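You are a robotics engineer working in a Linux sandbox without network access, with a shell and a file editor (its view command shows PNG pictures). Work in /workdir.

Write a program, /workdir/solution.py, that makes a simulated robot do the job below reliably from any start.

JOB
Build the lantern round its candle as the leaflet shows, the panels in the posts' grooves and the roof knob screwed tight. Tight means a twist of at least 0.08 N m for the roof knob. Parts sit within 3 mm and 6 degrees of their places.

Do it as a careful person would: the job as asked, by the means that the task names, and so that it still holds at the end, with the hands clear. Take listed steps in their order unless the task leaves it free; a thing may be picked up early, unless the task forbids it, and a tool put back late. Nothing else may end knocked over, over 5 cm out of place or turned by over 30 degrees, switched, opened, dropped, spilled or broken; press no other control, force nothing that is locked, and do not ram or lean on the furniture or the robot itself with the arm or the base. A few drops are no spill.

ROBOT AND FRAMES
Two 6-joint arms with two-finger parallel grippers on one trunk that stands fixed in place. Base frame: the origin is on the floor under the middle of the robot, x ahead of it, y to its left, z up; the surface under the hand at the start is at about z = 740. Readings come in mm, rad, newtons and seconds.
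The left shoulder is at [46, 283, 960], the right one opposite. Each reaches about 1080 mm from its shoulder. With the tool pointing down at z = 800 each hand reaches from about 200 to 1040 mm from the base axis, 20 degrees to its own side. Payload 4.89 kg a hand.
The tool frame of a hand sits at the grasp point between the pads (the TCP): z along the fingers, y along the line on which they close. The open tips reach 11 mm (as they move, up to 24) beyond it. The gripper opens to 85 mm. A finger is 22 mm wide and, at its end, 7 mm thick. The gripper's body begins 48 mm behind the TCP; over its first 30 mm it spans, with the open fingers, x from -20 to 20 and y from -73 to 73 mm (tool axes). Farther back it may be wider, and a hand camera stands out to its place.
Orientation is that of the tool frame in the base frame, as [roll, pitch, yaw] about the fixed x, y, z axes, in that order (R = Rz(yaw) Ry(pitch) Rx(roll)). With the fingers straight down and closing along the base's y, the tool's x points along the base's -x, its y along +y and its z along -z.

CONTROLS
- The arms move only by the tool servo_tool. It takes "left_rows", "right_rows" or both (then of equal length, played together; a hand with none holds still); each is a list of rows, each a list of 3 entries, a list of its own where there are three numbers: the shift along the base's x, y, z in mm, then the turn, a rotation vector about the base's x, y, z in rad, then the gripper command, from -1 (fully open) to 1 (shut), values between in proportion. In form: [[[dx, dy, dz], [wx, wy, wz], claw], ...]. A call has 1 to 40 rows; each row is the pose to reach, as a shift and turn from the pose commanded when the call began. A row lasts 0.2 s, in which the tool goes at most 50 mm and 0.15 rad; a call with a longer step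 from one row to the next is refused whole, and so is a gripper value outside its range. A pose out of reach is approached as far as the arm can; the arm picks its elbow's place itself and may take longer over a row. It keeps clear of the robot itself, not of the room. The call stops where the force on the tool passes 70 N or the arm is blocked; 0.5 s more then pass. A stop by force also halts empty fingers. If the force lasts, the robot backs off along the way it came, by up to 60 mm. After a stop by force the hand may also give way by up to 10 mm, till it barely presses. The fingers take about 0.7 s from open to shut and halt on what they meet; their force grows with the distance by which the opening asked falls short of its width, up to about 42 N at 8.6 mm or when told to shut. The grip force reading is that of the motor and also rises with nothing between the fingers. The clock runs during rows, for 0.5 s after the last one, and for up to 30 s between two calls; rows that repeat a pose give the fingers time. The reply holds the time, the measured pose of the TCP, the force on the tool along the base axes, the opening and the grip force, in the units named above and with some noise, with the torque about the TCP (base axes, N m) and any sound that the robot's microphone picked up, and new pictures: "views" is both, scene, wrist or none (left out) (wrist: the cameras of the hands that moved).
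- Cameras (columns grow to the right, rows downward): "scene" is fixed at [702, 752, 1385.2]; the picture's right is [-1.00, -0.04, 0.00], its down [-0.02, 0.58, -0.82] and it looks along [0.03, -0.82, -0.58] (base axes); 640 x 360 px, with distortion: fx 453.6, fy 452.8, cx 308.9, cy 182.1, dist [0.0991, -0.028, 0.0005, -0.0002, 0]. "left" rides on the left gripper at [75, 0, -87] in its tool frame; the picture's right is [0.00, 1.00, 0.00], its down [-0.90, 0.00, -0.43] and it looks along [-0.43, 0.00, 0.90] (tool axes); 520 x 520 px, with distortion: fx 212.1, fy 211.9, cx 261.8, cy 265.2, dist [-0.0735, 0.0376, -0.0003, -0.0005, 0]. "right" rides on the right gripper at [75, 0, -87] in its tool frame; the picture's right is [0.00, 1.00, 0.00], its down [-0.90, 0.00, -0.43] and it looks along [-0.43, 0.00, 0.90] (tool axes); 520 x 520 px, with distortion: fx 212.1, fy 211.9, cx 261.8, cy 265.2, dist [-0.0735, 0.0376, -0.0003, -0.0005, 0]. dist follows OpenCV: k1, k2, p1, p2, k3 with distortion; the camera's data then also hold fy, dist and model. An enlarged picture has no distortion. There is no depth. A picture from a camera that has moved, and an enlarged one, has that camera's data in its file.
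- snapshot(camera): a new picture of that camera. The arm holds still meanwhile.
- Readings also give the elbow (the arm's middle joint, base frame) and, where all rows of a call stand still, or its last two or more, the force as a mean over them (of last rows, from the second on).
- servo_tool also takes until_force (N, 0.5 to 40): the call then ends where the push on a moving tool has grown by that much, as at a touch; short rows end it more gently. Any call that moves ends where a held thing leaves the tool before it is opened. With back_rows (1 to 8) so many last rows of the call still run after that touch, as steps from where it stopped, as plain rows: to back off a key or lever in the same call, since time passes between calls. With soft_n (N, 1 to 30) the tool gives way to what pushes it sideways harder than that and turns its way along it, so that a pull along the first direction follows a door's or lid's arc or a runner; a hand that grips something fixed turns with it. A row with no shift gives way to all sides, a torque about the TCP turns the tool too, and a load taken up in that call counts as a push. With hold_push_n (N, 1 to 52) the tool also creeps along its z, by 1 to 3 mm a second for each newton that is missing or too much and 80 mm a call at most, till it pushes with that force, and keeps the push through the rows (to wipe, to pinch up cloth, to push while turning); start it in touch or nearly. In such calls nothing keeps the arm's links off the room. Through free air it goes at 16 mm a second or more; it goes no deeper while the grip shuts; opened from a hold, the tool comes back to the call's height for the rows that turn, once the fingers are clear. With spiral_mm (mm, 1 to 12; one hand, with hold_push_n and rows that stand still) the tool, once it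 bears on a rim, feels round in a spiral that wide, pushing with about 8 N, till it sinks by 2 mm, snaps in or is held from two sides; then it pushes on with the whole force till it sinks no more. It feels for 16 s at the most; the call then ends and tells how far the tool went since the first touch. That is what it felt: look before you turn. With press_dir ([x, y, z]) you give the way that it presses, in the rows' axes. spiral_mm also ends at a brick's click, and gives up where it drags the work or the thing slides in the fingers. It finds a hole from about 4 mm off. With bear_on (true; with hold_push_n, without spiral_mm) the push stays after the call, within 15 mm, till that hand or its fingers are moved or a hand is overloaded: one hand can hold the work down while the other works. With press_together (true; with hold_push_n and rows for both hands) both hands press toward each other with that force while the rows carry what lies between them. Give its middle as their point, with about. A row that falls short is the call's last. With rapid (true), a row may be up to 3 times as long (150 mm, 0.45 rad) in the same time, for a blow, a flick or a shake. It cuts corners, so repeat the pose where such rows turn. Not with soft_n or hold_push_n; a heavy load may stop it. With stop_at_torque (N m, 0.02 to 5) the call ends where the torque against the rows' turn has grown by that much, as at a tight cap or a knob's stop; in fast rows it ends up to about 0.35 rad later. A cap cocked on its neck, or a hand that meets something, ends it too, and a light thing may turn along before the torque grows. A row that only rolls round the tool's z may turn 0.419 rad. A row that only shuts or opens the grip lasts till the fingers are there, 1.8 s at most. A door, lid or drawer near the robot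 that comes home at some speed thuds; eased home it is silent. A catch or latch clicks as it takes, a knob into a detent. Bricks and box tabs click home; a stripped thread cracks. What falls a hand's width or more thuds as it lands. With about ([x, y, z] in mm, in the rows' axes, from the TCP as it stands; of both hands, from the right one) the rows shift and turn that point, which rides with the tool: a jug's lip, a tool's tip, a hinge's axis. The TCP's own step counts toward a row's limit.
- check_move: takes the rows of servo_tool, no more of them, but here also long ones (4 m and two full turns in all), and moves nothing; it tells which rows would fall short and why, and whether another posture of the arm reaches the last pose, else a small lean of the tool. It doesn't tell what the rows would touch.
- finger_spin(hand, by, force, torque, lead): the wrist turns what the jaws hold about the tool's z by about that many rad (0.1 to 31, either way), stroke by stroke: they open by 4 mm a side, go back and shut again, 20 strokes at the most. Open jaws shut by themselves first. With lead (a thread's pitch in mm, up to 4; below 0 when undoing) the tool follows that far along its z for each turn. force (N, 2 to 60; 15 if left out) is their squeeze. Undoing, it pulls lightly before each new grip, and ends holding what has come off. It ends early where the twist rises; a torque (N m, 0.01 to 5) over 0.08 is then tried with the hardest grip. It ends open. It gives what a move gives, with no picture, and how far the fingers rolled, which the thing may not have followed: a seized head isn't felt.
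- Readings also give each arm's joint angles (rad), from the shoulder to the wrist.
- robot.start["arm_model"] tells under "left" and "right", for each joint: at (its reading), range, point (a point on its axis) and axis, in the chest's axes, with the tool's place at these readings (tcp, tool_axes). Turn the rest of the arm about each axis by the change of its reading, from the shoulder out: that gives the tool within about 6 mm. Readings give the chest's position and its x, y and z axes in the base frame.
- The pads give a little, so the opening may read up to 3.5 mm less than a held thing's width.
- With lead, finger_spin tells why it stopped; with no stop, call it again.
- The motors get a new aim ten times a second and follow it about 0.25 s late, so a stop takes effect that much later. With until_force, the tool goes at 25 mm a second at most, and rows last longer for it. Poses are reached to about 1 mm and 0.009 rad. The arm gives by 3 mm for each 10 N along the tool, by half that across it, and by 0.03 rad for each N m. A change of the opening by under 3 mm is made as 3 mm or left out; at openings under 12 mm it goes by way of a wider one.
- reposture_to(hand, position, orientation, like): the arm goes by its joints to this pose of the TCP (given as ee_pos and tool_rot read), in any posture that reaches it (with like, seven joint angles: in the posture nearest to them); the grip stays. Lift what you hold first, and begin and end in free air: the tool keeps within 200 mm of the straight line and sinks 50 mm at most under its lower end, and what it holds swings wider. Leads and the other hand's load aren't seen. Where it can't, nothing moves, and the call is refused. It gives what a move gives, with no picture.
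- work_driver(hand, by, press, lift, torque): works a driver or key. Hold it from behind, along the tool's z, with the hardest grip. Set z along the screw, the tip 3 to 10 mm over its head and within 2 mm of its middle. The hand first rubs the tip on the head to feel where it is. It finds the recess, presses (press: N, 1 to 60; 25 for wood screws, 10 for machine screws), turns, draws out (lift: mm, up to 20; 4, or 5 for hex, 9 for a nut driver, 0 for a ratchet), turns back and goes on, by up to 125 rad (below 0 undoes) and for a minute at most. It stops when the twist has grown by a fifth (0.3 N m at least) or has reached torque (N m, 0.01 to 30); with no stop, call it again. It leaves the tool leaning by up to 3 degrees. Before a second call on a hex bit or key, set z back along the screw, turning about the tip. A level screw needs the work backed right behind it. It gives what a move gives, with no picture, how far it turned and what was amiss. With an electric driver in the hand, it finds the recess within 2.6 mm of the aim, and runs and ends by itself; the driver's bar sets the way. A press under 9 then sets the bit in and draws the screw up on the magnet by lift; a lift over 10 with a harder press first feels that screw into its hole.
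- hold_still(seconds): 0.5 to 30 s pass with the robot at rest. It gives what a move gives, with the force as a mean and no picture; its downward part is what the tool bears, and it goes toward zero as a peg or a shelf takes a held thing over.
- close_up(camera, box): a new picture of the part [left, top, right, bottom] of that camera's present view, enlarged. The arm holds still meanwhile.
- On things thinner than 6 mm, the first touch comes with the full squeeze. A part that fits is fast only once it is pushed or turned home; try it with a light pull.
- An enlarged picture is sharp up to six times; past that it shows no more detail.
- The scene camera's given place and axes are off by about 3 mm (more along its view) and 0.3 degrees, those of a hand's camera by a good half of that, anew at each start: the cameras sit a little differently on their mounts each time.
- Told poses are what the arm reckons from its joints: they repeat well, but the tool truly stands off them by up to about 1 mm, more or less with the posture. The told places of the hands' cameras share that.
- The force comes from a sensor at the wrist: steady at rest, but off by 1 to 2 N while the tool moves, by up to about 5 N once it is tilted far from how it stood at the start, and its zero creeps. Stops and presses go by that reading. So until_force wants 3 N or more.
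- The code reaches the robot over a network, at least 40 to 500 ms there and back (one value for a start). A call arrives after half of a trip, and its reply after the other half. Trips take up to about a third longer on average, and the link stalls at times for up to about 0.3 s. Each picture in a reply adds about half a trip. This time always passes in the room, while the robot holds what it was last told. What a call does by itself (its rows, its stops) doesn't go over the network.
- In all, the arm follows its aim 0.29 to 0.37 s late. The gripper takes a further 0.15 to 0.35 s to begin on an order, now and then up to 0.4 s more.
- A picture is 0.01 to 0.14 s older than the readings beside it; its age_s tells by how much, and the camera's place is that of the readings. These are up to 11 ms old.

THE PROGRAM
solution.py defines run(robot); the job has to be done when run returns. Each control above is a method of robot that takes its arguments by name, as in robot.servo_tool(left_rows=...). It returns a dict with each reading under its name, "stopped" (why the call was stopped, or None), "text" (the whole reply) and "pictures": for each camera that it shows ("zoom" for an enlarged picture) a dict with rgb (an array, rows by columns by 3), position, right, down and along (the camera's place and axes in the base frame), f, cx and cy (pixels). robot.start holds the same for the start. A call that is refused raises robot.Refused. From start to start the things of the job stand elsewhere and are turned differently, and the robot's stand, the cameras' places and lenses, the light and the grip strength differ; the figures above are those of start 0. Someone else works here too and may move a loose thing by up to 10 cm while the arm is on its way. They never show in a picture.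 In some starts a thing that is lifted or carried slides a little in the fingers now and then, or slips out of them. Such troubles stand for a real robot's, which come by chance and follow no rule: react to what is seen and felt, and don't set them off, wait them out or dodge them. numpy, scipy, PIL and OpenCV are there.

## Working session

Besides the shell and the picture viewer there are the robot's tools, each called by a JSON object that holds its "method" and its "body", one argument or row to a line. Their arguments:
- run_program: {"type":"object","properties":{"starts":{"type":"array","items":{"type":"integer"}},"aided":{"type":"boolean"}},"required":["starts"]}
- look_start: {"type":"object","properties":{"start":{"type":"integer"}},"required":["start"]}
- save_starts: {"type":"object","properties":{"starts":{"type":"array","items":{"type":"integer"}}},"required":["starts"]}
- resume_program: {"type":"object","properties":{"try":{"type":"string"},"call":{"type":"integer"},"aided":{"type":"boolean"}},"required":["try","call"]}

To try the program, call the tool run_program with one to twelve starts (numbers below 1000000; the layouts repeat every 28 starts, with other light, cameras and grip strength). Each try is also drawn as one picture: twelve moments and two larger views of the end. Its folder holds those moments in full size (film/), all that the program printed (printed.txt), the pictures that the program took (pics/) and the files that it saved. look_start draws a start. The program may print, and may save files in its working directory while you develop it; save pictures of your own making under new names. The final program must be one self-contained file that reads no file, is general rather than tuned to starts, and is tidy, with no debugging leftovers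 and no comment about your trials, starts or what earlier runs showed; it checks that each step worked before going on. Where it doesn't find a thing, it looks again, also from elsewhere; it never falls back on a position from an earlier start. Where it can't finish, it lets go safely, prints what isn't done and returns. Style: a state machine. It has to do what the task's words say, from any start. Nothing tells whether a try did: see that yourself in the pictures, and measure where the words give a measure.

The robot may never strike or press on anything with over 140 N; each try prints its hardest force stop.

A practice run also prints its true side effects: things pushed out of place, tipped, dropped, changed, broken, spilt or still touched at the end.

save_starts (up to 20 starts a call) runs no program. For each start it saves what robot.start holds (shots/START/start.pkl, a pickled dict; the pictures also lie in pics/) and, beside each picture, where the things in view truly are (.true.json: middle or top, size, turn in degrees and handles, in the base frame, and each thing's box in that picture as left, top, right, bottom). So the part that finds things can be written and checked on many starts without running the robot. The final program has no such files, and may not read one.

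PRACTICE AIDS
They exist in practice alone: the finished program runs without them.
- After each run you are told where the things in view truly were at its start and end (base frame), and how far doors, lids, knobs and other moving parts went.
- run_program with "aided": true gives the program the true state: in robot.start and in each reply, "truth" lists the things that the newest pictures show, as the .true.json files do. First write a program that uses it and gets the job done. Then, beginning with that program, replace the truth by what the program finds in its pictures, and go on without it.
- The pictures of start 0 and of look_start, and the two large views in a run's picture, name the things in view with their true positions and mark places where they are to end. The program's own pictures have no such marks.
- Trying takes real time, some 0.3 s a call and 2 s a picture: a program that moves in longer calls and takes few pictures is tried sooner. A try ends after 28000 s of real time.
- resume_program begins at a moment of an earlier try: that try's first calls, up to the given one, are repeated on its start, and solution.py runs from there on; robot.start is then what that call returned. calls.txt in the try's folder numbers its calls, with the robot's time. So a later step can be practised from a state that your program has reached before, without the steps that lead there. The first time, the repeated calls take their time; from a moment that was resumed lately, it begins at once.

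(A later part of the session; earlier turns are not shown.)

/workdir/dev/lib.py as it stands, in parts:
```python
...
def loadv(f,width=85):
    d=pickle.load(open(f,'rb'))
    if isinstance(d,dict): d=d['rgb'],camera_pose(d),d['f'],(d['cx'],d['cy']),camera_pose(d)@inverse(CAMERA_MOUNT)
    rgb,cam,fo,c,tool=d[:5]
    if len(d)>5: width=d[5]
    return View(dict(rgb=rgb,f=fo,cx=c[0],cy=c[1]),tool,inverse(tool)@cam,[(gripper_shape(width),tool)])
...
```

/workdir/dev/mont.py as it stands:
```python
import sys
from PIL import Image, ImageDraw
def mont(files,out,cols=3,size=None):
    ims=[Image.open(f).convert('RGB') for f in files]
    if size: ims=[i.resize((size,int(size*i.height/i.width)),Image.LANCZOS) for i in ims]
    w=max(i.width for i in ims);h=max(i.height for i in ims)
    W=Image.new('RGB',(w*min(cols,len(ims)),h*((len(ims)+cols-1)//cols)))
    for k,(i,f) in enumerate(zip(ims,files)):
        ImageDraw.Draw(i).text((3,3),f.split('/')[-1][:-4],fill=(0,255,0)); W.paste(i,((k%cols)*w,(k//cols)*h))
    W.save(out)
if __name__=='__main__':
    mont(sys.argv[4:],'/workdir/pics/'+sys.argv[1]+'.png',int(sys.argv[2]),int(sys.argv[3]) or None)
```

{"method": "run_program", "body": {
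  "starts": [3,5,13,25,24,10,37,43],
  "aided": true
}}

```text
start 3: the program ran to its end; ended at 14 s after 13 calls; force stops 0; side effects: none; picture: runs/013_start3/film.png
truly, at the start (base frame, mm): candle dish middle [930.0, -165.0, 757.0], turned -90.0 degrees; pillar candle middle [930.0, -255.0, 787.0], turned -90.0 degrees; corner post middle [902.0, 213.0, 823.0], turned -90.0 degrees; crossed panel middle [820.0, 350.0, 810.0], turned -90.0 degrees; corner post middle [902.0, 147.0, 823.0], turned -180.0 degrees; crossed panel middle [870.0, 350.0, 810.0], turned -90.0 degrees; corner post middle [968.0, 213.0, 823.0], turned 0.0 degrees; crossed panel middle [920.0, 350.0, 810.0], turned -90.0 degrees; corner post middle [968.0, 147.0, 823.0], turned -90.0 degrees; crossed panel middle [970.0, 350.0, 810.0], turned -90.0 degrees; top frame middle [768.0, 177.0, 758.0], turned -90.0 degrees; lantern roof middle [775.0, -205.0, 792.0], turned -90.0 degrees; cupola dome middle [906.0, -351.0, 756.0], turned 81.0 degrees; roof knob middle [832.0, -426.0, 762.0], turned -154.0 degrees; lantern base middle [825.0, -15.0, 764.0], turned -90.0 degrees
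truly, at the end (base frame, mm): candle dish middle [930.0, -165.0, 757.0], turned -90.0 degrees; pillar candle middle [930.0, -255.0, 787.0], turned -90.0 degrees; corner post middle [902.0, 213.0, 823.0], turned -90.0 degrees; crossed panel middle [820.0, 350.0, 810.0], turned -90.0 degrees; corner post middle [902.0, 147.0, 823.0], turned -180.0 degrees; crossed panel middle [870.0, 350.0, 810.0], turned -90.0 degrees; corner post middle [968.0, 213.0, 823.0], turned 0.0 degrees; crossed panel middle [920.0, 350.0, 810.0], turned -90.0 degrees; corner post middle [968.0, 147.0, 823.0], turned -90.0 degrees; crossed panel middle [970.0, 350.0, 810.0], turned -90.0 degrees; top frame middle [768.0, 177.0, 758.0], turned -90.0 degrees; lantern roof middle [775.0, -205.0, 792.0], turned -90.0 degrees; cupola dome middle [906.0, -351.0, 756.0], turned 81.0 degrees; roof knob middle [832.0, -426.0, 762.0], turned -154.0 degrees; lantern work board middle [835.0, -15.0, 754.0], turned -90.0 degrees; lantern base middle [825.0, -15.0, 764.0], turned -90.0 degrees

start 5: the program ran to its end; ended at 12 s after 13 calls; force stops 0; side effects: none; picture: runs/013_start5/film.png
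truly, at the start (base frame, mm): candle dish middle [975.0, -311.0, 754.0], turned 62.0 degrees; pillar candle middle [718.0, -319.0, 787.0], turned 11.0 degrees; corner post middle [852.0, 263.0, 823.0], turned -90.0 degrees; crossed panel middle [770.0, 400.0, 810.0], turned -90.0 degrees; corner post middle [852.0, 197.0, 823.0], turned 180.0 degrees; crossed panel middle [820.0, 400.0, 810.0], turned -90.0 degrees; corner post middle [918.0, 263.0, 823.0], turned 0.0 degrees; crossed panel middle [870.0, 400.0, 810.0], turned -90.0 degrees; corner post middle [918.0, 197.0, 823.0], turned -90.0 degrees; crossed panel middle [920.0, 400.0, 810.0], turned -90.0 degrees; top frame middle [718.0, 227.0, 758.0], turned -90.0 degrees; lantern roof middle [725.0, -155.0, 792.0], turned -90.0 degrees; cupola dome middle [841.0, -217.0, 756.0], turned -5.0 degrees; roof knob middle [755.0, -379.0, 762.0], turned -136.0 degrees; lantern work board middle [785.0, 35.0, 754.0], turned -90.0 degrees; lantern base middle [775.0, 35.0, 764.0], turned -90.0 degrees
truly, at the end (base frame, mm): candle dish middle [975.0, -311.0, 754.0], turned 62.0 degrees; pillar candle middle [718.0, -319.0, 787.0], turned 11.0 degrees; corner post middle [852.0, 263.0, 823.0], turned -90.0 degrees; crossed panel middle [770.0, 400.0, 810.0], turned -90.0 degrees; corner post middle [852.0, 197.0, 823.0], turned 180.0 degrees; crossed panel middle [820.0, 400.0, 810.0], turned -90.0 degrees; corner post middle [918.0, 263.0, 823.0], turned 0.0 degrees; crossed panel middle [870.0, 400.0, 810.0], turned -90.0 degrees; corner post middle [918.0, 197.0, 823.0], turned -90.0 degrees; crossed panel middle [920.0, 400.0, 810.0], turned -90.0 degrees; top frame middle [718.0, 227.0, 758.0], turned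 -90.0 degrees; lantern roof middle [725.0, -155.0, 792.0], turned -90.0 degrees; cupola dome middle [841.0, -217.0, 756.0], turned -5.0 degrees; roof knob middle [755.0, -379.0, 762.0], turned -136.0 degrees; lantern work board middle [785.0, 35.0, 754.0], turned -90.0 degrees; lantern base middle [775.0, 35.0, 764.0], turned -90.0 degrees

start 13: the program ran to its end; ended at 15 s after 13 calls; force stops 0; side effects: none; picture: runs/013_start13/film.png
truly, at the start (base frame, mm): candle dish middle [622.0, -37.0, 757.0], turned 85.0 degrees; pillar candle middle [745.0, -352.0, 787.0], turned 176.0 degrees; corner post middle [852.0, 263.0, 823.0], turned -90.0 degrees; crossed panel middle [770.0, 400.0, 810.0], turned -90.0 degrees; corner post middle [852.0, 197.0, 823.0], turned -180.0 degrees; crossed panel middle [820.0, 400.0, 810.0], turned -90.0 degrees; corner post middle [918.0, 263.0, 823.0], turned 0.0 degrees; crossed panel middle [870.0, 400.0, 810.0], turned -90.0 degrees; corner post middle [918.0, 197.0, 823.0], turned -90.0 degrees; crossed panel middle [920.0, 400.0, 810.0], turned -90.0 degrees; top frame middle [718.0, 227.0, 758.0], turned -90.0 degrees; lantern roof middle [725.0, -155.0, 792.0], turned -90.0 degrees; cupola dome middle [876.0, -223.0, 756.0], turned 36.0 degrees; roof knob middle [940.0, -298.0, 762.0], turned -44.0 degrees; lantern base middle [775.0, 35.0, 764.0], turned -90.0 degrees
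truly, at the end (base frame, mm): candle dish middle [622.0, -37.0, 757.0], turned 85.0 degrees; pillar candle middle [745.0, -352.0, 787.0], turned 176.0 degrees; corner post middle [852.0, 263.0, 823.0], turned -90.0 degrees; crossed panel middle [770.0, 400.0, 810.0], turned -90.0 degrees; corner post middle [852.0, 197.0, 823.0], turned -180.0 degrees; crossed panel middle [820.0, 400.0, 810.0], turned -90.0 degrees; corner post middle [918.0, 263.0, 823.0], turned 0.0 degrees; crossed panel middle [870.0, 400.0, 810.0], turned -90.0 degrees; corner post middle [918.0, 197.0, 823.0], turned -90.0 degrees; crossed panel middle [920.0, 400.0, 810.0], turned -90.0 degrees; top frame middle [718.0, 227.0, 758.0], turned -90.0 degrees; lantern roof middle [725.0, -155.0, 792.0], turned -90.0 degrees; cupola dome middle [876.0, -223.0, 756.0], turned 36.0 degrees; roof knob middle [940.0, -298.0, 762.0], turned -44.0 degrees; lantern work board middle [785.0, 35.0, 754.0], turned -90.0 degrees; lantern base middle [775.0, 35.0, 764.0], turned -90.0 degrees

start 25: the program ran to its end; ended at 14 s after 13 calls; force stops 0; side effects: none; picture: runs/013_start25/film.png
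truly, at the start (base frame, mm): candle dish middle [963.0, -441.0, 757.0], turned 141.0 degrees; pillar candle middle [769.0, -517.0, 787.0], turned -38.0 degrees; corner post middle [852.0, 63.0, 823.0], turned -90.0 degrees; crossed panel middle [770.0, 200.0, 810.0], turned -90.0 degrees; corner post middle [852.0, -3.0, 823.0], turned -180.0 degrees; crossed panel middle [820.0, 200.0, 810.0], turned -90.0 degrees; corner post middle [918.0, 63.0, 823.0], turned 0.0 degrees; crossed panel middle [870.0, 200.0, 810.0], turned -90.0 degrees; corner post middle [918.0, -3.0, 823.0], turned -90.0 degrees; crossed panel middle [920.0, 200.0, 810.0], turned -90.0 degrees; top frame middle [718.0, 27.0, 758.0], turned -90.0 degrees; lantern roof middle [725.0, -355.0, 792.0], turned -90.0 degrees; cupola dome middle [848.0, -520.0, 756.0], turned -71.0 degrees; roof knob middle [676.0, -468.0, 762.0], turned 83.0 degrees; lantern base middle [775.0, -165.0, 764.0], turned -90.0 degrees
truly, at the end (base frame, mm): candle dish middle [963.0, -441.0, 757.0], turned 141.0 degrees; pillar candle middle [769.0, -517.0, 787.0], turned -38.0 degrees; corner post middle [852.0, 63.0, 823.0], turned -90.0 degrees; crossed panel middle [770.0, 200.0, 810.0], turned -90.0 degrees; corner post middle [852.0, -3.0, 823.0], turned -180.0 degrees; crossed panel middle [820.0, 200.0, 810.0], turned -90.0 degrees; corner post middle [918.0, 63.0, 823.0], turned 0.0 degrees; crossed panel middle [870.0, 200.0, 810.0], turned -90.0 degrees; corner post middle [918.0, -3.0, 823.0], turned -90.0 degrees; crossed panel middle [920.0, 200.0, 810.0], turned -90.0 degrees; top frame middle [718.0, 27.0, 758.0], turned -90.0 degrees; lantern roof middle [725.0, -355.0, 792.0], turned -90.0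 degrees; cupola dome middle [848.0, -520.0, 756.0], turned -71.0 degrees; roof knob middle [676.0, -468.0, 762.0], turned 83.0 degrees; lantern work board middle [785.0, -165.0, 754.0], turned -90.0 degrees; lantern base middle [775.0, -165.0, 764.0], turned -90.0 degrees

start 24: the program ran to its end; ended at 13 s after 13 calls; force stops 0; side effects: none; picture: runs/013_start24/film.png
truly, at the start (base frame, mm): candle dish middle [880.0, -315.0, 757.0], turned -90.0 degrees; pillar candle middle [846.0, -421.0, 787.0], turned 152.0 degrees; corner post middle [852.0, 63.0, 823.0], turned -90.0 degrees; crossed panel middle [770.0, 200.0, 810.0], turned -90.0 degrees; corner post middle [852.0, -3.0, 823.0], turned -180.0 degrees; crossed panel middle [820.0, 200.0, 810.0], turned -90.0 degrees; corner post middle [918.0, 63.0, 823.0], turned 0.0 degrees; crossed panel middle [870.0, 200.0, 810.0], turned -90.0 degrees; corner post middle [918.0, -3.0, 823.0], turned -90.0 degrees; crossed panel middle [920.0, 200.0, 810.0], turned -90.0 degrees; top frame middle [718.0, 27.0, 758.0], turned -90.0 degrees; lantern roof middle [723.0, -400.0, 792.0], turned -91.0 degrees; cupola dome middle [905.0, -523.0, 756.0], turned -60.0 degrees; roof knob middle [739.0, -576.0, 762.0], turned -154.0 degrees; lantern base middle [775.0, -165.0, 764.0], turned -90.0 degrees
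truly, at the end (base frame, mm): candle dish middle [880.0, -315.0, 757.0], turned -90.0 degrees; pillar candle middle [846.0, -421.0, 787.0], turned 152.0 degrees; corner post middle [852.0, 63.0, 823.0], turned -90.0 degrees; crossed panel middle [770.0, 200.0, 810.0], turned -90.0 degrees; corner post middle [852.0, -3.0, 823.0], turned -180.0 degrees; crossed panel middle [820.0, 200.0, 810.0], turned -90.0 degrees; corner post middle [918.0, 63.0, 823.0], turned 0.0 degrees; crossed panel middle [870.0, 200.0, 810.0], turned -90.0 degrees; corner post middle [918.0, -3.0, 823.0], turned -90.0 degrees; crossed panel middle [920.0, 200.0, 810.0], turned -90.0 degrees; top frame middle [718.0, 27.0, 758.0], turned -90.0 degrees; lantern roof middle [723.0, -400.0, 792.0], turned -91.0 degrees; cupola dome middle [905.0, -523.0, 756.0], turned -60.0 degrees; roof knob middle [739.0, -576.0, 762.0], turned -154.0 degrees; lantern work board middle [785.0, -165.0, 754.0], turned -90.0 degrees; lantern base middle [775.0, -165.0, 764.0], turned -90.0 degrees

start 10: the program ran to its end; ended at 16 s after 13 calls; force stops 0; side effects: none; picture: runs/013_start10/film.png
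truly, at the start (base frame, mm): candle dish middle [968.0, -237.0, 755.0], turned 145.0 degrees; pillar candle middle [880.0, -205.0, 787.0], turned -90.0 degrees; corner post middle [852.0, 263.0, 823.0], turned -90.0 degrees; crossed panel middle [770.0, 400.0, 810.0], turned -90.0 degrees; corner post middle [852.0, 197.0, 823.0], turned -180.0 degrees; crossed panel middle [820.0, 400.0, 810.0], turned -90.0 degrees; corner post middle [918.0, 263.0, 823.0], turned 0.0 degrees; crossed panel middle [870.0, 400.0, 810.0], turned -90.0 degrees; corner post middle [918.0, 197.0, 823.0], turned -90.0 degrees; crossed panel middle [920.0, 400.0, 810.0], turned -90.0 degrees; top frame middle [718.0, 227.0, 758.0], turned -90.0 degrees; lantern roof middle [725.0, -155.0, 792.0], turned -90.0 degrees; cupola dome middle [746.0, -388.0, 756.0], turned 162.0 degrees; roof knob middle [823.0, -336.0, 762.0], turned 63.0 degrees
truly, at the end (base frame, mm): candle dish middle [968.0, -237.0, 755.0], turned 145.0 degrees; pillar candle middle [880.0, -205.0, 787.0], turned -90.0 degrees; corner post middle [852.0, 263.0, 823.0], turned -90.0 degrees; crossed panel middle [770.0, 400.0, 810.0], turned -90.0 degrees; corner post middle [852.0, 197.0, 823.0], turned -180.0 degrees; crossed panel middle [820.0, 400.0, 810.0], turned -90.0 degrees; corner post middle [918.0, 263.0, 823.0], turned 0.0 degrees; crossed panel middle [870.0, 400.0, 810.0], turned -90.0 degrees; corner post middle [918.0, 197.0, 823.0], turned -90.0 degrees; crossed panel middle [920.0, 400.0, 810.0], turned -90.0 degrees; top frame middle [718.0, 227.0, 758.0], turned -90.0 degrees; lantern roof middle [725.0, -155.0, 792.0], turned -90.0 degrees; cupola dome middle [746.0, -388.0, 756.0],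 turned 162.0 degrees; roof knob middle [823.0, -336.0, 762.0], turned 63.0 degrees; lantern work board middle [785.0, 35.0, 754.0], turned -90.0 degrees; lantern base middle [775.0, 35.0, 764.0], turned -90.0 degrees

start 37: the program ran to its end; ended at 17 s after 13 calls; force stops 0; side effects: none; picture: runs/013_start37/film.png
truly, at the start (base frame, mm): candle dish middle [880.0, -215.0, 757.0], turned -90.0 degrees; pillar candle middle [798.0, -479.0, 787.0], turned 115.0 degrees; corner post middle [852.0, 163.0, 823.0], turned -90.0 degrees; crossed panel middle [770.0, 300.0, 810.0], turned -90.0 degrees; corner post middle [852.0, 97.0, 823.0], turned -180.0 degrees; crossed panel middle [820.0, 300.0, 810.0], turned -90.0 degrees; corner post middle [918.0, 163.0, 823.0], turned 0.0 degrees; crossed panel middle [870.0, 300.0, 810.0], turned -90.0 degrees; corner post middle [918.0, 97.0, 823.0], turned -90.0 degrees; crossed panel middle [920.0, 300.0, 810.0], turned -90.0 degrees; top frame middle [718.0, 127.0, 758.0], turned -90.0 degrees; lantern roof middle [725.0, -255.0, 792.0], turned -90.0 degrees; cupola dome middle [880.0, -427.0, 756.0], turned -94.0 degrees; roof knob middle [739.0, -362.0, 762.0], turned -25.0 degrees; lantern base middle [775.0, -65.0, 764.0], turned -90.0 degrees; lantern work board middle [785.0, -65.0, 754.0], turned -90.0 degrees
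truly, at the end (base frame, mm): candle dish middle [880.0, -215.0, 757.0], turned -90.0 degrees; pillar candle middle [798.0, -479.0, 787.0], turned 115.0 degrees; corner post middle [852.0, 163.0, 823.0], turned -90.0 degrees; crossed panel middle [770.0, 300.0, 810.0], turned -90.0 degrees; corner post middle [852.0, 97.0, 823.0], turned -180.0 degrees; crossed panel middle [820.0, 300.0, 810.0], turned -90.0 degrees; corner post middle [918.0, 163.0, 823.0], turned 0.0 degrees; crossed panel middle [870.0, 300.0, 810.0], turned -90.0 degrees; corner post middle [918.0, 97.0, 823.0], turned -90.0 degrees; crossed panel middle [920.0, 300.0, 810.0], turned -90.0 degrees; top frame middle [718.0, 127.0, 758.0], turned -90.0 degrees; lantern roof middle [725.0, -255.0, 792.0], turned -90.0 degrees; cupola dome middle [880.0, -427.0, 756.0], turned -94.0 degrees; roof knob middle [739.0, -362.0, 762.0], turned -25.0 degrees; lantern work board middle [785.0, -65.0, 754.0], turned -90.0 degrees; lantern base middle [775.0, -65.0, 764.0], turned -90.0 degrees

start 43: the program ran to its end; ended at 15 s after 13 calls; force stops 0; side effects: none; picture: runs/013_start43/film.png
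truly, at the start (base frame, mm): candle dish middle [676.0, -26.0, 757.0], turned -162.0 degrees; pillar candle middle [900.0, -273.0, 787.0], turned -76.0 degrees; corner post middle [902.0, 213.0, 823.0], turned -90.0 degrees; crossed panel middle [820.0, 350.0, 810.0], turned -90.0 degrees; corner post middle [902.0, 147.0, 823.0], turned -180.0 degrees; crossed panel middle [870.0, 350.0, 810.0], turned -90.0 degrees; corner post middle [968.0, 213.0, 823.0], turned 0.0 degrees; crossed panel middle [920.0, 350.0, 810.0], turned -90.0 degrees; corner post middle [968.0, 147.0, 823.0], turned -90.0 degrees; crossed panel middle [970.0, 350.0, 810.0], turned -90.0 degrees; top frame middle [768.0, 177.0, 758.0], turned -90.0 degrees; lantern roof middle [775.0, -205.0, 792.0], turned -90.0 degrees; cupola dome middle [959.0, -371.0, 756.0], turned 34.0 degrees; roof knob middle [878.0, -396.0, 762.0], turned -114.0 degrees; lantern base middle [825.0, -15.0, 764.0], turned -90.0 degrees
truly, at the end (base frame, mm): candle dish middle [676.0, -26.0, 757.0], turned -162.0 degrees; pillar candle middle [900.0, -273.0, 787.0], turned -76.0 degrees; corner post middle [902.0, 213.0, 823.0], turned -90.0 degrees; crossed panel middle [820.0, 350.0, 810.0], turned -90.0 degrees; corner post middle [902.0, 147.0, 823.0], turned -180.0 degrees; crossed panel middle [870.0, 350.0, 810.0], turned -90.0 degrees; corner post middle [968.0, 213.0, 823.0], turned 0.0 degrees; crossed panel middle [920.0, 350.0, 810.0], turned -90.0 degrees; corner post middle [968.0, 147.0, 823.0], turned -90.0 degrees; crossed panel middle [970.0, 350.0, 810.0], turned -90.0 degrees; top frame middle [768.0, 177.0, 758.0], turned -90.0 degrees; lantern roof middle [775.0, -205.0, 792.0],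 turned -90.0 degrees; cupola dome middle [959.0, -371.0, 756.0], turned 34.0 degrees; roof knob middle [878.0, -396.0, 762.0], turned -114.0 degrees; lantern work board middle [835.0, -15.0, 754.0], turned -90.0 degrees; lantern base middle [825.0, -15.0, 764.0], turned -90.0 degrees
```

```bash
cd /workdir/dev; cat > t3.py <<'EOF'
from lib import *
fs=[]
for n in(5,13,43):
    for f in('first','left','right','right1'):
        v=loadv(f'../runs/013_start{n}/{f}.pkl'); fs.append(f'/workdir/pics/o{n}_{f}.png'); cv2.imwrite(fs[-1],v.rgb.astype('u1')[...,::-1])
from mont import mont; mont(fs,'/workdir/pics/m1.png',4,460)
EOF
python3 t3.py
```

```text
(no output)
```

View /workdir/pics/m1.png

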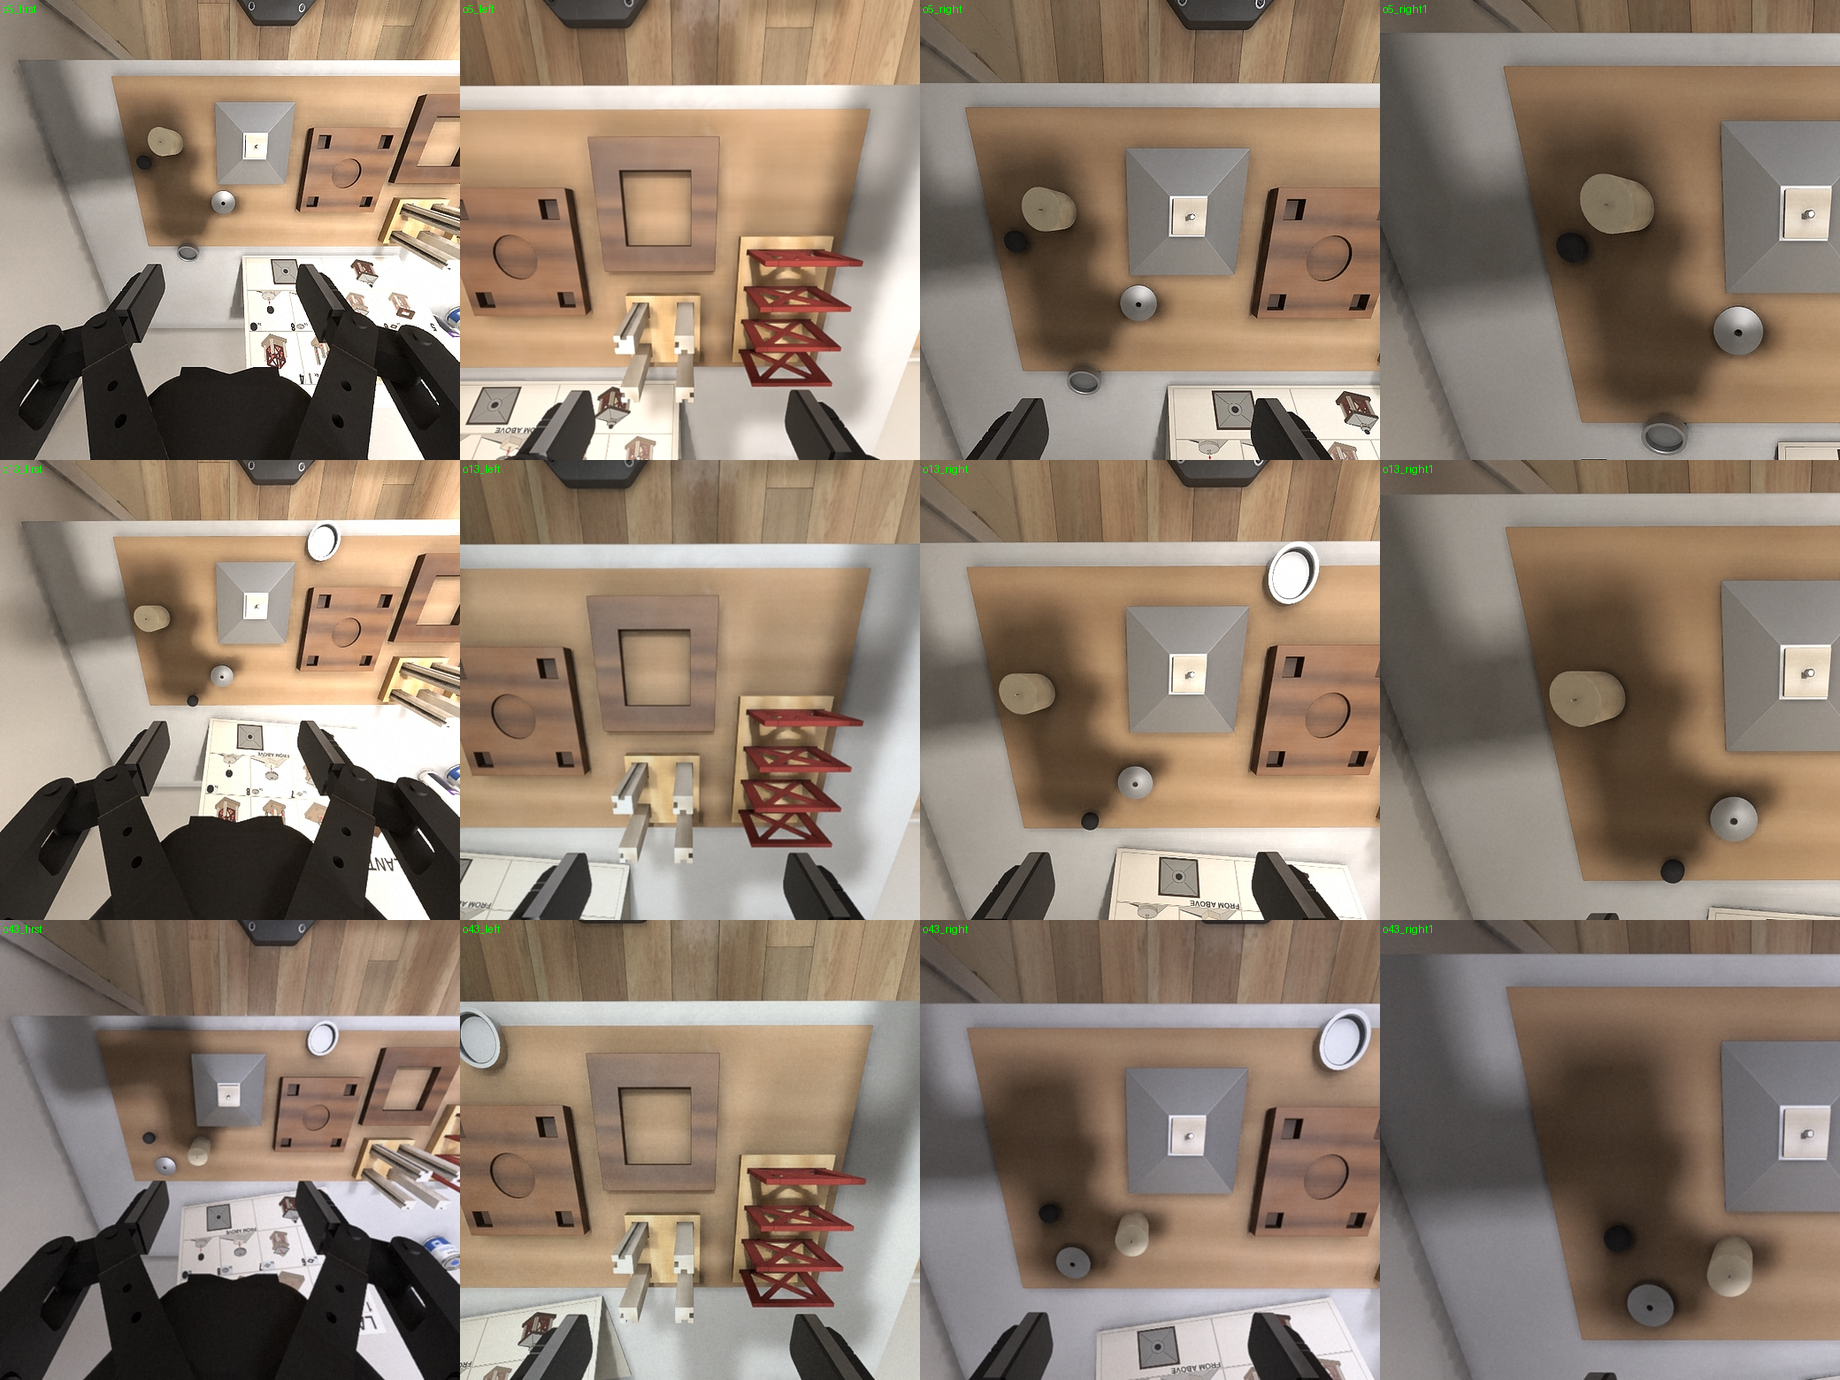

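```bash
cd /workdir; ls -la . src dev runs; wc -l src/*.py; cat src/a_head.py src/b_shapes.py
```

```text
.:
total 80
drwxr-xr-x 10 agent agent  4096 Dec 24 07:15 .
drwxr-xr-x 22 root  root   4096 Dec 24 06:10 ..
drwxr-xr-x  2 agent agent  4096 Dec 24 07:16 __pycache__
drwxr-xr-x  2 agent agent  4096 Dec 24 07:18 dev
drwxr-xr-x  3 agent agent  4096 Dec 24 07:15 old
drwxr-xr-x  2 agent agent  4096 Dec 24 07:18 pics
drwxr-xr-x 20 agent agent  4096 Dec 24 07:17 runs
drwxr-xr-x 30 agent agent  4096 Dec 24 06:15 shots
-rw-r--r--  1 agent agent 35907 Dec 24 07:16 solution.py
drwxr-xr-x  2 agent agent  4096 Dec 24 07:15 src
drwxr-xr-x  3 agent agent  4096 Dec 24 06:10 start0
-rw-r--r--  1 agent agent   965 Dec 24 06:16 tools_layouts.py

dev:
total 96
drwxr-xr-x  2 agent agent 4096 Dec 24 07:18 .
drwxr-xr-x 10 agent agent 4096 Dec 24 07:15 ..
-rw-r--r--  1 agent agent  331 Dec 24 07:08 an6.py
-rwxr-xr-x  1 agent agent  144 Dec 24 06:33 build.sh
-rw-r--r--  1 agent agent 1991 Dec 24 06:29 cal.py
-rw-r--r--  1 agent agent 1427 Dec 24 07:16 dbg.py
-rw-r--r--  1 agent agent 1784 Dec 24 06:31 dims.py
-rw-r--r--  1 agent agent 1641 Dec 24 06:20 kin.py
-rw-r--r--  1 agent agent 2698 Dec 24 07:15 lib.py
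-rw-r--r--  1 agent agent 2748 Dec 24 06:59 m2.py
-rw-r--r--  1 agent agent 2713 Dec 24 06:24 meas.py
-rw-r--r--  1 agent agent  661 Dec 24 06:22 mont.py
-rw-r--r--  1 agent agent 1017 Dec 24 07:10 t1.py
-rw-r--r--  1 agent agent 1221 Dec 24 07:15 t2.py
-rw-r--r--  1 agent agent  292 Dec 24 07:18 t3.py
-rw-r--r--  1 agent agent 1622 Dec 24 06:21 x1.py
-rw-r--r--  1 agent agent 1270 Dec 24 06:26 x2.py
-rw-r--r--  1 agent agent 3444 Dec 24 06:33 x3.py
-rw-r--r--  1 agent agent 4112 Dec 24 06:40 x4.py
-rw-r--r--  1 agent agent 2222 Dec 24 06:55 x5.py
-rw-r--r--  1 agent agent  820 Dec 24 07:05 x6.py
-rw-r--r--  1 agent agent  618 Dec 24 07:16 x7.py
-rw-r--r--  1 agent agent 3167 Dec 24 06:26 x_lib.py

runs:
total 80
drwxr-xr-x 20 agent agent 4096 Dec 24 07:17 .
drwxr-xr-x 10 agent agent 4096 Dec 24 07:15 ..
drwxr-xr-x  3 agent agent 4096 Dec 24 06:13 002_start1
drwxr-xr-x  4 agent agent 4096 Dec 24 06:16 004_start12
drwxr-xr-x  4 agent agent 4096 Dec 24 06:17 005_start12
drwxr-xr-x  4 agent agent 4096 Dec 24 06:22 006_start0
drwxr-xr-x  4 agent agent 4096 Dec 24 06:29 007_start6
drwxr-xr-x  4 agent agent 4096 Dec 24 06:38 008_start6
drwxr-xr-x  4 agent agent 4096 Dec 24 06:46 009_start4
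drwxr-xr-x  4 agent agent 4096 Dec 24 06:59 010_start1
drwxr-xr-x  4 agent agent 4096 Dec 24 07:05 011_start6
drwxr-xr-x  4 agent agent 4096 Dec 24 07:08 012_start6
drwxr-xr-x  4 agent agent 4096 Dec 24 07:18 013_start10
drwxr-xr-x  4 agent agent 4096 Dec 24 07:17 013_start13
drwxr-xr-x  4 agent agent 4096 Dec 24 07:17 013_start24
drwxr-xr-x  4 agent agent 4096 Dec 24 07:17 013_start25
drwxr-xr-x  4 agent agent 4096 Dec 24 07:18 013_start3
drwxr-xr-x  4 agent agent 4096 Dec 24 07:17 013_start37
drwxr-xr-x  4 agent agent 4096 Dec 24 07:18 013_start43
drwxr-xr-x  4 agent agent 4096 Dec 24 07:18 013_start5

src:
total 48
drwxr-xr-x  2 agent agent  4096 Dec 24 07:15 .
drwxr-xr-x 10 agent agent  4096 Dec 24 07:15 ..
-rw-r--r--  1 agent agent  2917 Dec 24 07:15 a_head.py
-rw-r--r--  1 agent agent  5903 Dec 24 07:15 b_shapes.py
-rw-r--r--  1 agent agent  6798 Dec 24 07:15 c_kit.py
-rw-r--r--  1 agent agent 12142 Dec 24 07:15 d_vision.py
-rw-r--r--  1 agent agent  6102 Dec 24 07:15 e_arm.py
  104 src/a_head.py
  133 src/b_shapes.py
  143 src/c_kit.py
  207 src/d_vision.py
  116 src/e_arm.py
  703 total
"""Builds the lantern kit round its candle, as its leaflet shows.

The parts are found and measured by fitting their edges to the hand cameras' pictures. A state
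machine takes them one by one, lines each up over its seat and lowers it by touch.
"""

import itertools
import math

import cv2
import numpy as np
from scipy.optimize import least_squares
from scipy.sparse.csgraph import dijkstra
from scipy.spatial import ConvexHull
from scipy.spatial.transform import Rotation


class Trouble(Exception):
    """A step did not go as it should."""


# ---------------------------------------------------------------------------------------------
# Poses are 4 x 4 matrices in the base frame; lengths are in mm, angles in rad.
# ---------------------------------------------------------------------------------------------

X, Y, Z = np.eye(3)
DEG = math.pi / 180
QUARTER = math.pi / 2


def vec(*values):
    return np.array(values, float)


def length(v):
    return np.linalg.norm(v, axis=-1)


def unit(v):
    return v / length(v)[..., None]


def pose(at=(0, 0, 0), turn=(0, 0, 0)):
    matrix = np.eye(4)
    matrix[:3, :3] = Rotation.from_rotvec(turn).as_matrix()
    matrix[:3, 3] = at
    return matrix


def inverse(matrix):
    return np.linalg.inv(matrix)


def place_of(matrix):
    return matrix[..., :3, 3].copy()


def turn_between(start, end):
    return Rotation.from_matrix(end[..., :3, :3] @ np.swapaxes(start[..., :3, :3], -1, -2)).as_rotvec()


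def carry(matrix, points):
    return np.asarray(points, float) @ matrix[:3, :3].T + matrix[:3, 3]


def shifted(matrix, shift):
    moved = matrix.copy()
    moved[..., :3, 3] += shift
    return moved


def turned(matrix, turn, about):
    return pose(about, turn) @ pose(-np.asarray(about, float)) @ matrix


def between(start, end, shares):
    """Poses on the straight way from one pose to another."""
    poses = np.tile(start, (len(shares), 1, 1))
    poses[:, :3, :3] = Rotation.from_rotvec(np.outer(shares, turn_between(start, end))).as_matrix() @ start[:3, :3]
    return shifted(poses, np.outer(shares, place_of(end) - place_of(start)))


def yaw_of(matrix):
    return math.atan2(matrix[1, 0] - matrix[0, 1], matrix[0, 0] + matrix[1, 1])


def tilt_of(matrix):
    return math.acos(np.clip(matrix[2, 2], -1, 1))


def wrap(angle, period=2 * math.pi):
    return (angle + period / 2) % period - period / 2


def planar_fit(points, targets):
    """The level shift and turn that brings points nearest to their targets."""
    a, b = ((p - p.mean(axis=0)) @ (1, 1j, 0) for p in (points, targets))
    return shifted(turned(np.eye(4), np.angle((b * a.conj()).sum()) * Z, points.mean(axis=0)),
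                   (targets - points).mean(axis=0) * (1, 1, 0))


def tool_pose(at, yaw=0.0, lean=0.0):
    """Fingers down; the yaw turns them, the lean tips them away from the camera."""
    return pose(at, yaw * Z) @ pose(turn=(math.pi - lean) * Y)


# ---------------------------------------------------------------------------------------------
# Shapes
# ---------------------------------------------------------------------------------------------

def rectangle(half_x, half_y, z):
    return vec((half_x, half_y, z), (-half_x, half_y, z), (-half_x, -half_y, z), (half_x, -half_y, z))


def square(half, z, x=0.0, y=0.0):
    return rectangle(half, half, z) + (x, y, 0)


def circle(radius, z, corners=48):
    angles = np.arange(corners) * 2 * math.pi / corners
    return np.c_[radius * np.cos(angles), radius * np.sin(angles), np.full(corners, float(z))]


def box(low, high):
    return vec(*itertools.product(*zip(low, high)))


def lathe(*profile):
    """The corners of a round solid, from its (radius, z) pairs."""
    return np.vstack([circle(radius, z) for radius, z in profile])


def loop(corners):
    return list(zip(corners, np.roll(corners, -1, axis=0)))


def cage(lower, upper):
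    return loop(lower) + loop(upper) + list(zip(lower, upper))


def sample(segments, spacing):
    """Points along the segments, each with its segment's direction."""
    points, tangents = [np.zeros((0, 3))], [np.zeros((0, 3))]
    for a, b in segments:
        count = max(1, round(length(b - a) / spacing))
        points.append(a + (np.arange(count)[:, None] + 0.5) / count * (b - a))
        tangents.append(np.tile(unit(b - a), (count, 1)))
    return np.vstack(points), np.vstack(tangents)


class Shape:
    """A thing as a camera sees it: sharp edges, round outlines and the convex solids that hide them."""

    def __init__(self, solids=(), edges=(), spacing=3.0, rounds=()):
        self.solids, self.edges, self.spacing, self.rounds = list(solids), list(edges), spacing, list(rounds)
        hulls = self.solids + [corners[::3] for corners in self.rounds]
        self.planes = [np.unique(ConvexHull(corners).equations.round(6), axis=0) for corners in hulls]
        self.corners = np.vstack(hulls)
        self.low, self.high = self.corners.min(axis=0), self.corners.max(axis=0)
        self.middle = (self.low + self.high) / 2
        self.points, self.tangents = sample(self.edges, spacing)
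        skin = np.r_[self.corners, self.points]
        self.skin = skin[np.unique(skin // 12, axis=0, return_index=True)[1]]

    def outline(self, eye):
        """Edge points and directions for an eye given in the shape's own frame."""
        segments = []
        for corners in self.rounds:
            seen = Rotation.align_vectors([Z], [corners.mean(axis=0) - eye])[0].apply(corners - eye)
            segments += loop(corners[ConvexHull(seen[:, :2] / seen[:, 2:]).vertices])
        points, tangents = sample(segments, self.spacing)
        return np.r_[self.points, points], np.r_[self.tangents, tangents]

    def hides(self, eye, points, skin=0.4):
        """Which sight lines from the eye to the points pass through the shape (all in its frame)."""
        hidden = np.zeros(len(points), bool)
        for planes in self.planes:
            start = planes[:, :3] @ eye + planes[:, 3] + skin
            slope = (points - eye) @ planes[:, :3].T
            slope[np.abs(slope) < 1e-9] = 1e-9
            crossing = -start / slope
            enter = np.where(slope < 0, crossing, 0).max(axis=1)
            leave = np.where(slope > 0, crossing, 1).min(axis=1)
            hidden |= np.maximum(enter, 0) < np.minimum(leave, 1)
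        return hidden

    def gap(self, points, radii, enough):
        """How far balls (in the shape's frame) stay off it at the least; below zero they cut into it."""
        gaps = length(np.maximum(np.maximum(self.low - points, points - self.high), 0)) - radii
        near = gaps < enough
        depths = np.min([(points[near] @ p[:, :3].T + p[:, 3]).max(axis=1) for p in self.planes], axis=0)
        gaps[near] = np.maximum(gaps[near], depths - np.broadcast_to(radii, gaps.shape)[near])
        return gaps


def merged(items):
    """One shape from several, each given with its pose."""
    def gathered(name):
        return [carry(where, piece) for shape, where in items for piece in getattr(shape, name)]

    return Shape(gathered("solids"), gathered("edges"), 3.0, gathered("rounds"))


def in_sight(eye, points, blockers):
    seen = np.ones(len(points), bool)
    for shape, where in blockers:
        back = inverse(where)
        seen[seen] = ~shape.hides(carry(back, eye), carry(back, points[seen]), -0.3)
    return seen


def fingertip(width):
    """How far the fingertips reach beyond the TCP at this opening."""
    return math.sqrt(57.2 ** 2 - (width / 2 - 5.7) ** 2) - 32.9


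def gripper_shape(width):
    """What the gripper hides from its camera, in the tool frame."""
    tip, half = fingertip(width), max(width, 0.0) / 2
    solids = [box((-30, -45, -130), (30, 45, -48))]
    for side in (vec(1, -1, 1), vec(1, 1, 1)):
        solids.append(side * box((-11, half, tip - 38), (11, half + 8, tip)))
        solids.append(side * box((-8, half, tip - 38), (8, half + 15, tip - 6)))
        solids.append(side * np.r_[box((-14, half, tip - 48), (14, half + 27, tip - 35)),
                                   box((-20, 5, -80), (20, 55 + half * 0.45, -55))])
    return Shape(solids)


def gripper_balls(width):
    """Balls (x, y, z, radius) that stand for the fingers, the body, the camera and the flange."""
    tip, half = fingertip(width), max(width, 0.0) / 2
    finger = [(x, half + 4, tip - z, 4) for x in (-7, 0, 7) for z in (4, 11, 18, 26, 34)]
    finger += [(x, half + 11, tip - z, 4) for x in (-4, 4) for z in (11, 19, 27, 35)]
    finger += [(0, half + 14, tip - 48, 14), (0, 42 + half / 3, -72, 19), (0, 22, -70, 22)]
    body = [(0, 0, -70, 22), (0, 0, -105, 42), (0, 0, -150, 46), (0, 0, -195, 46), (0, 0, -242, 48),
            (-50, 0, -105, 30), (48, 0, -108, 16), (80, 0, -98, 29)]
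    return np.r_[vec(*finger), vec(*finger) * (1, -1, 1, 1), vec(*body)]
```

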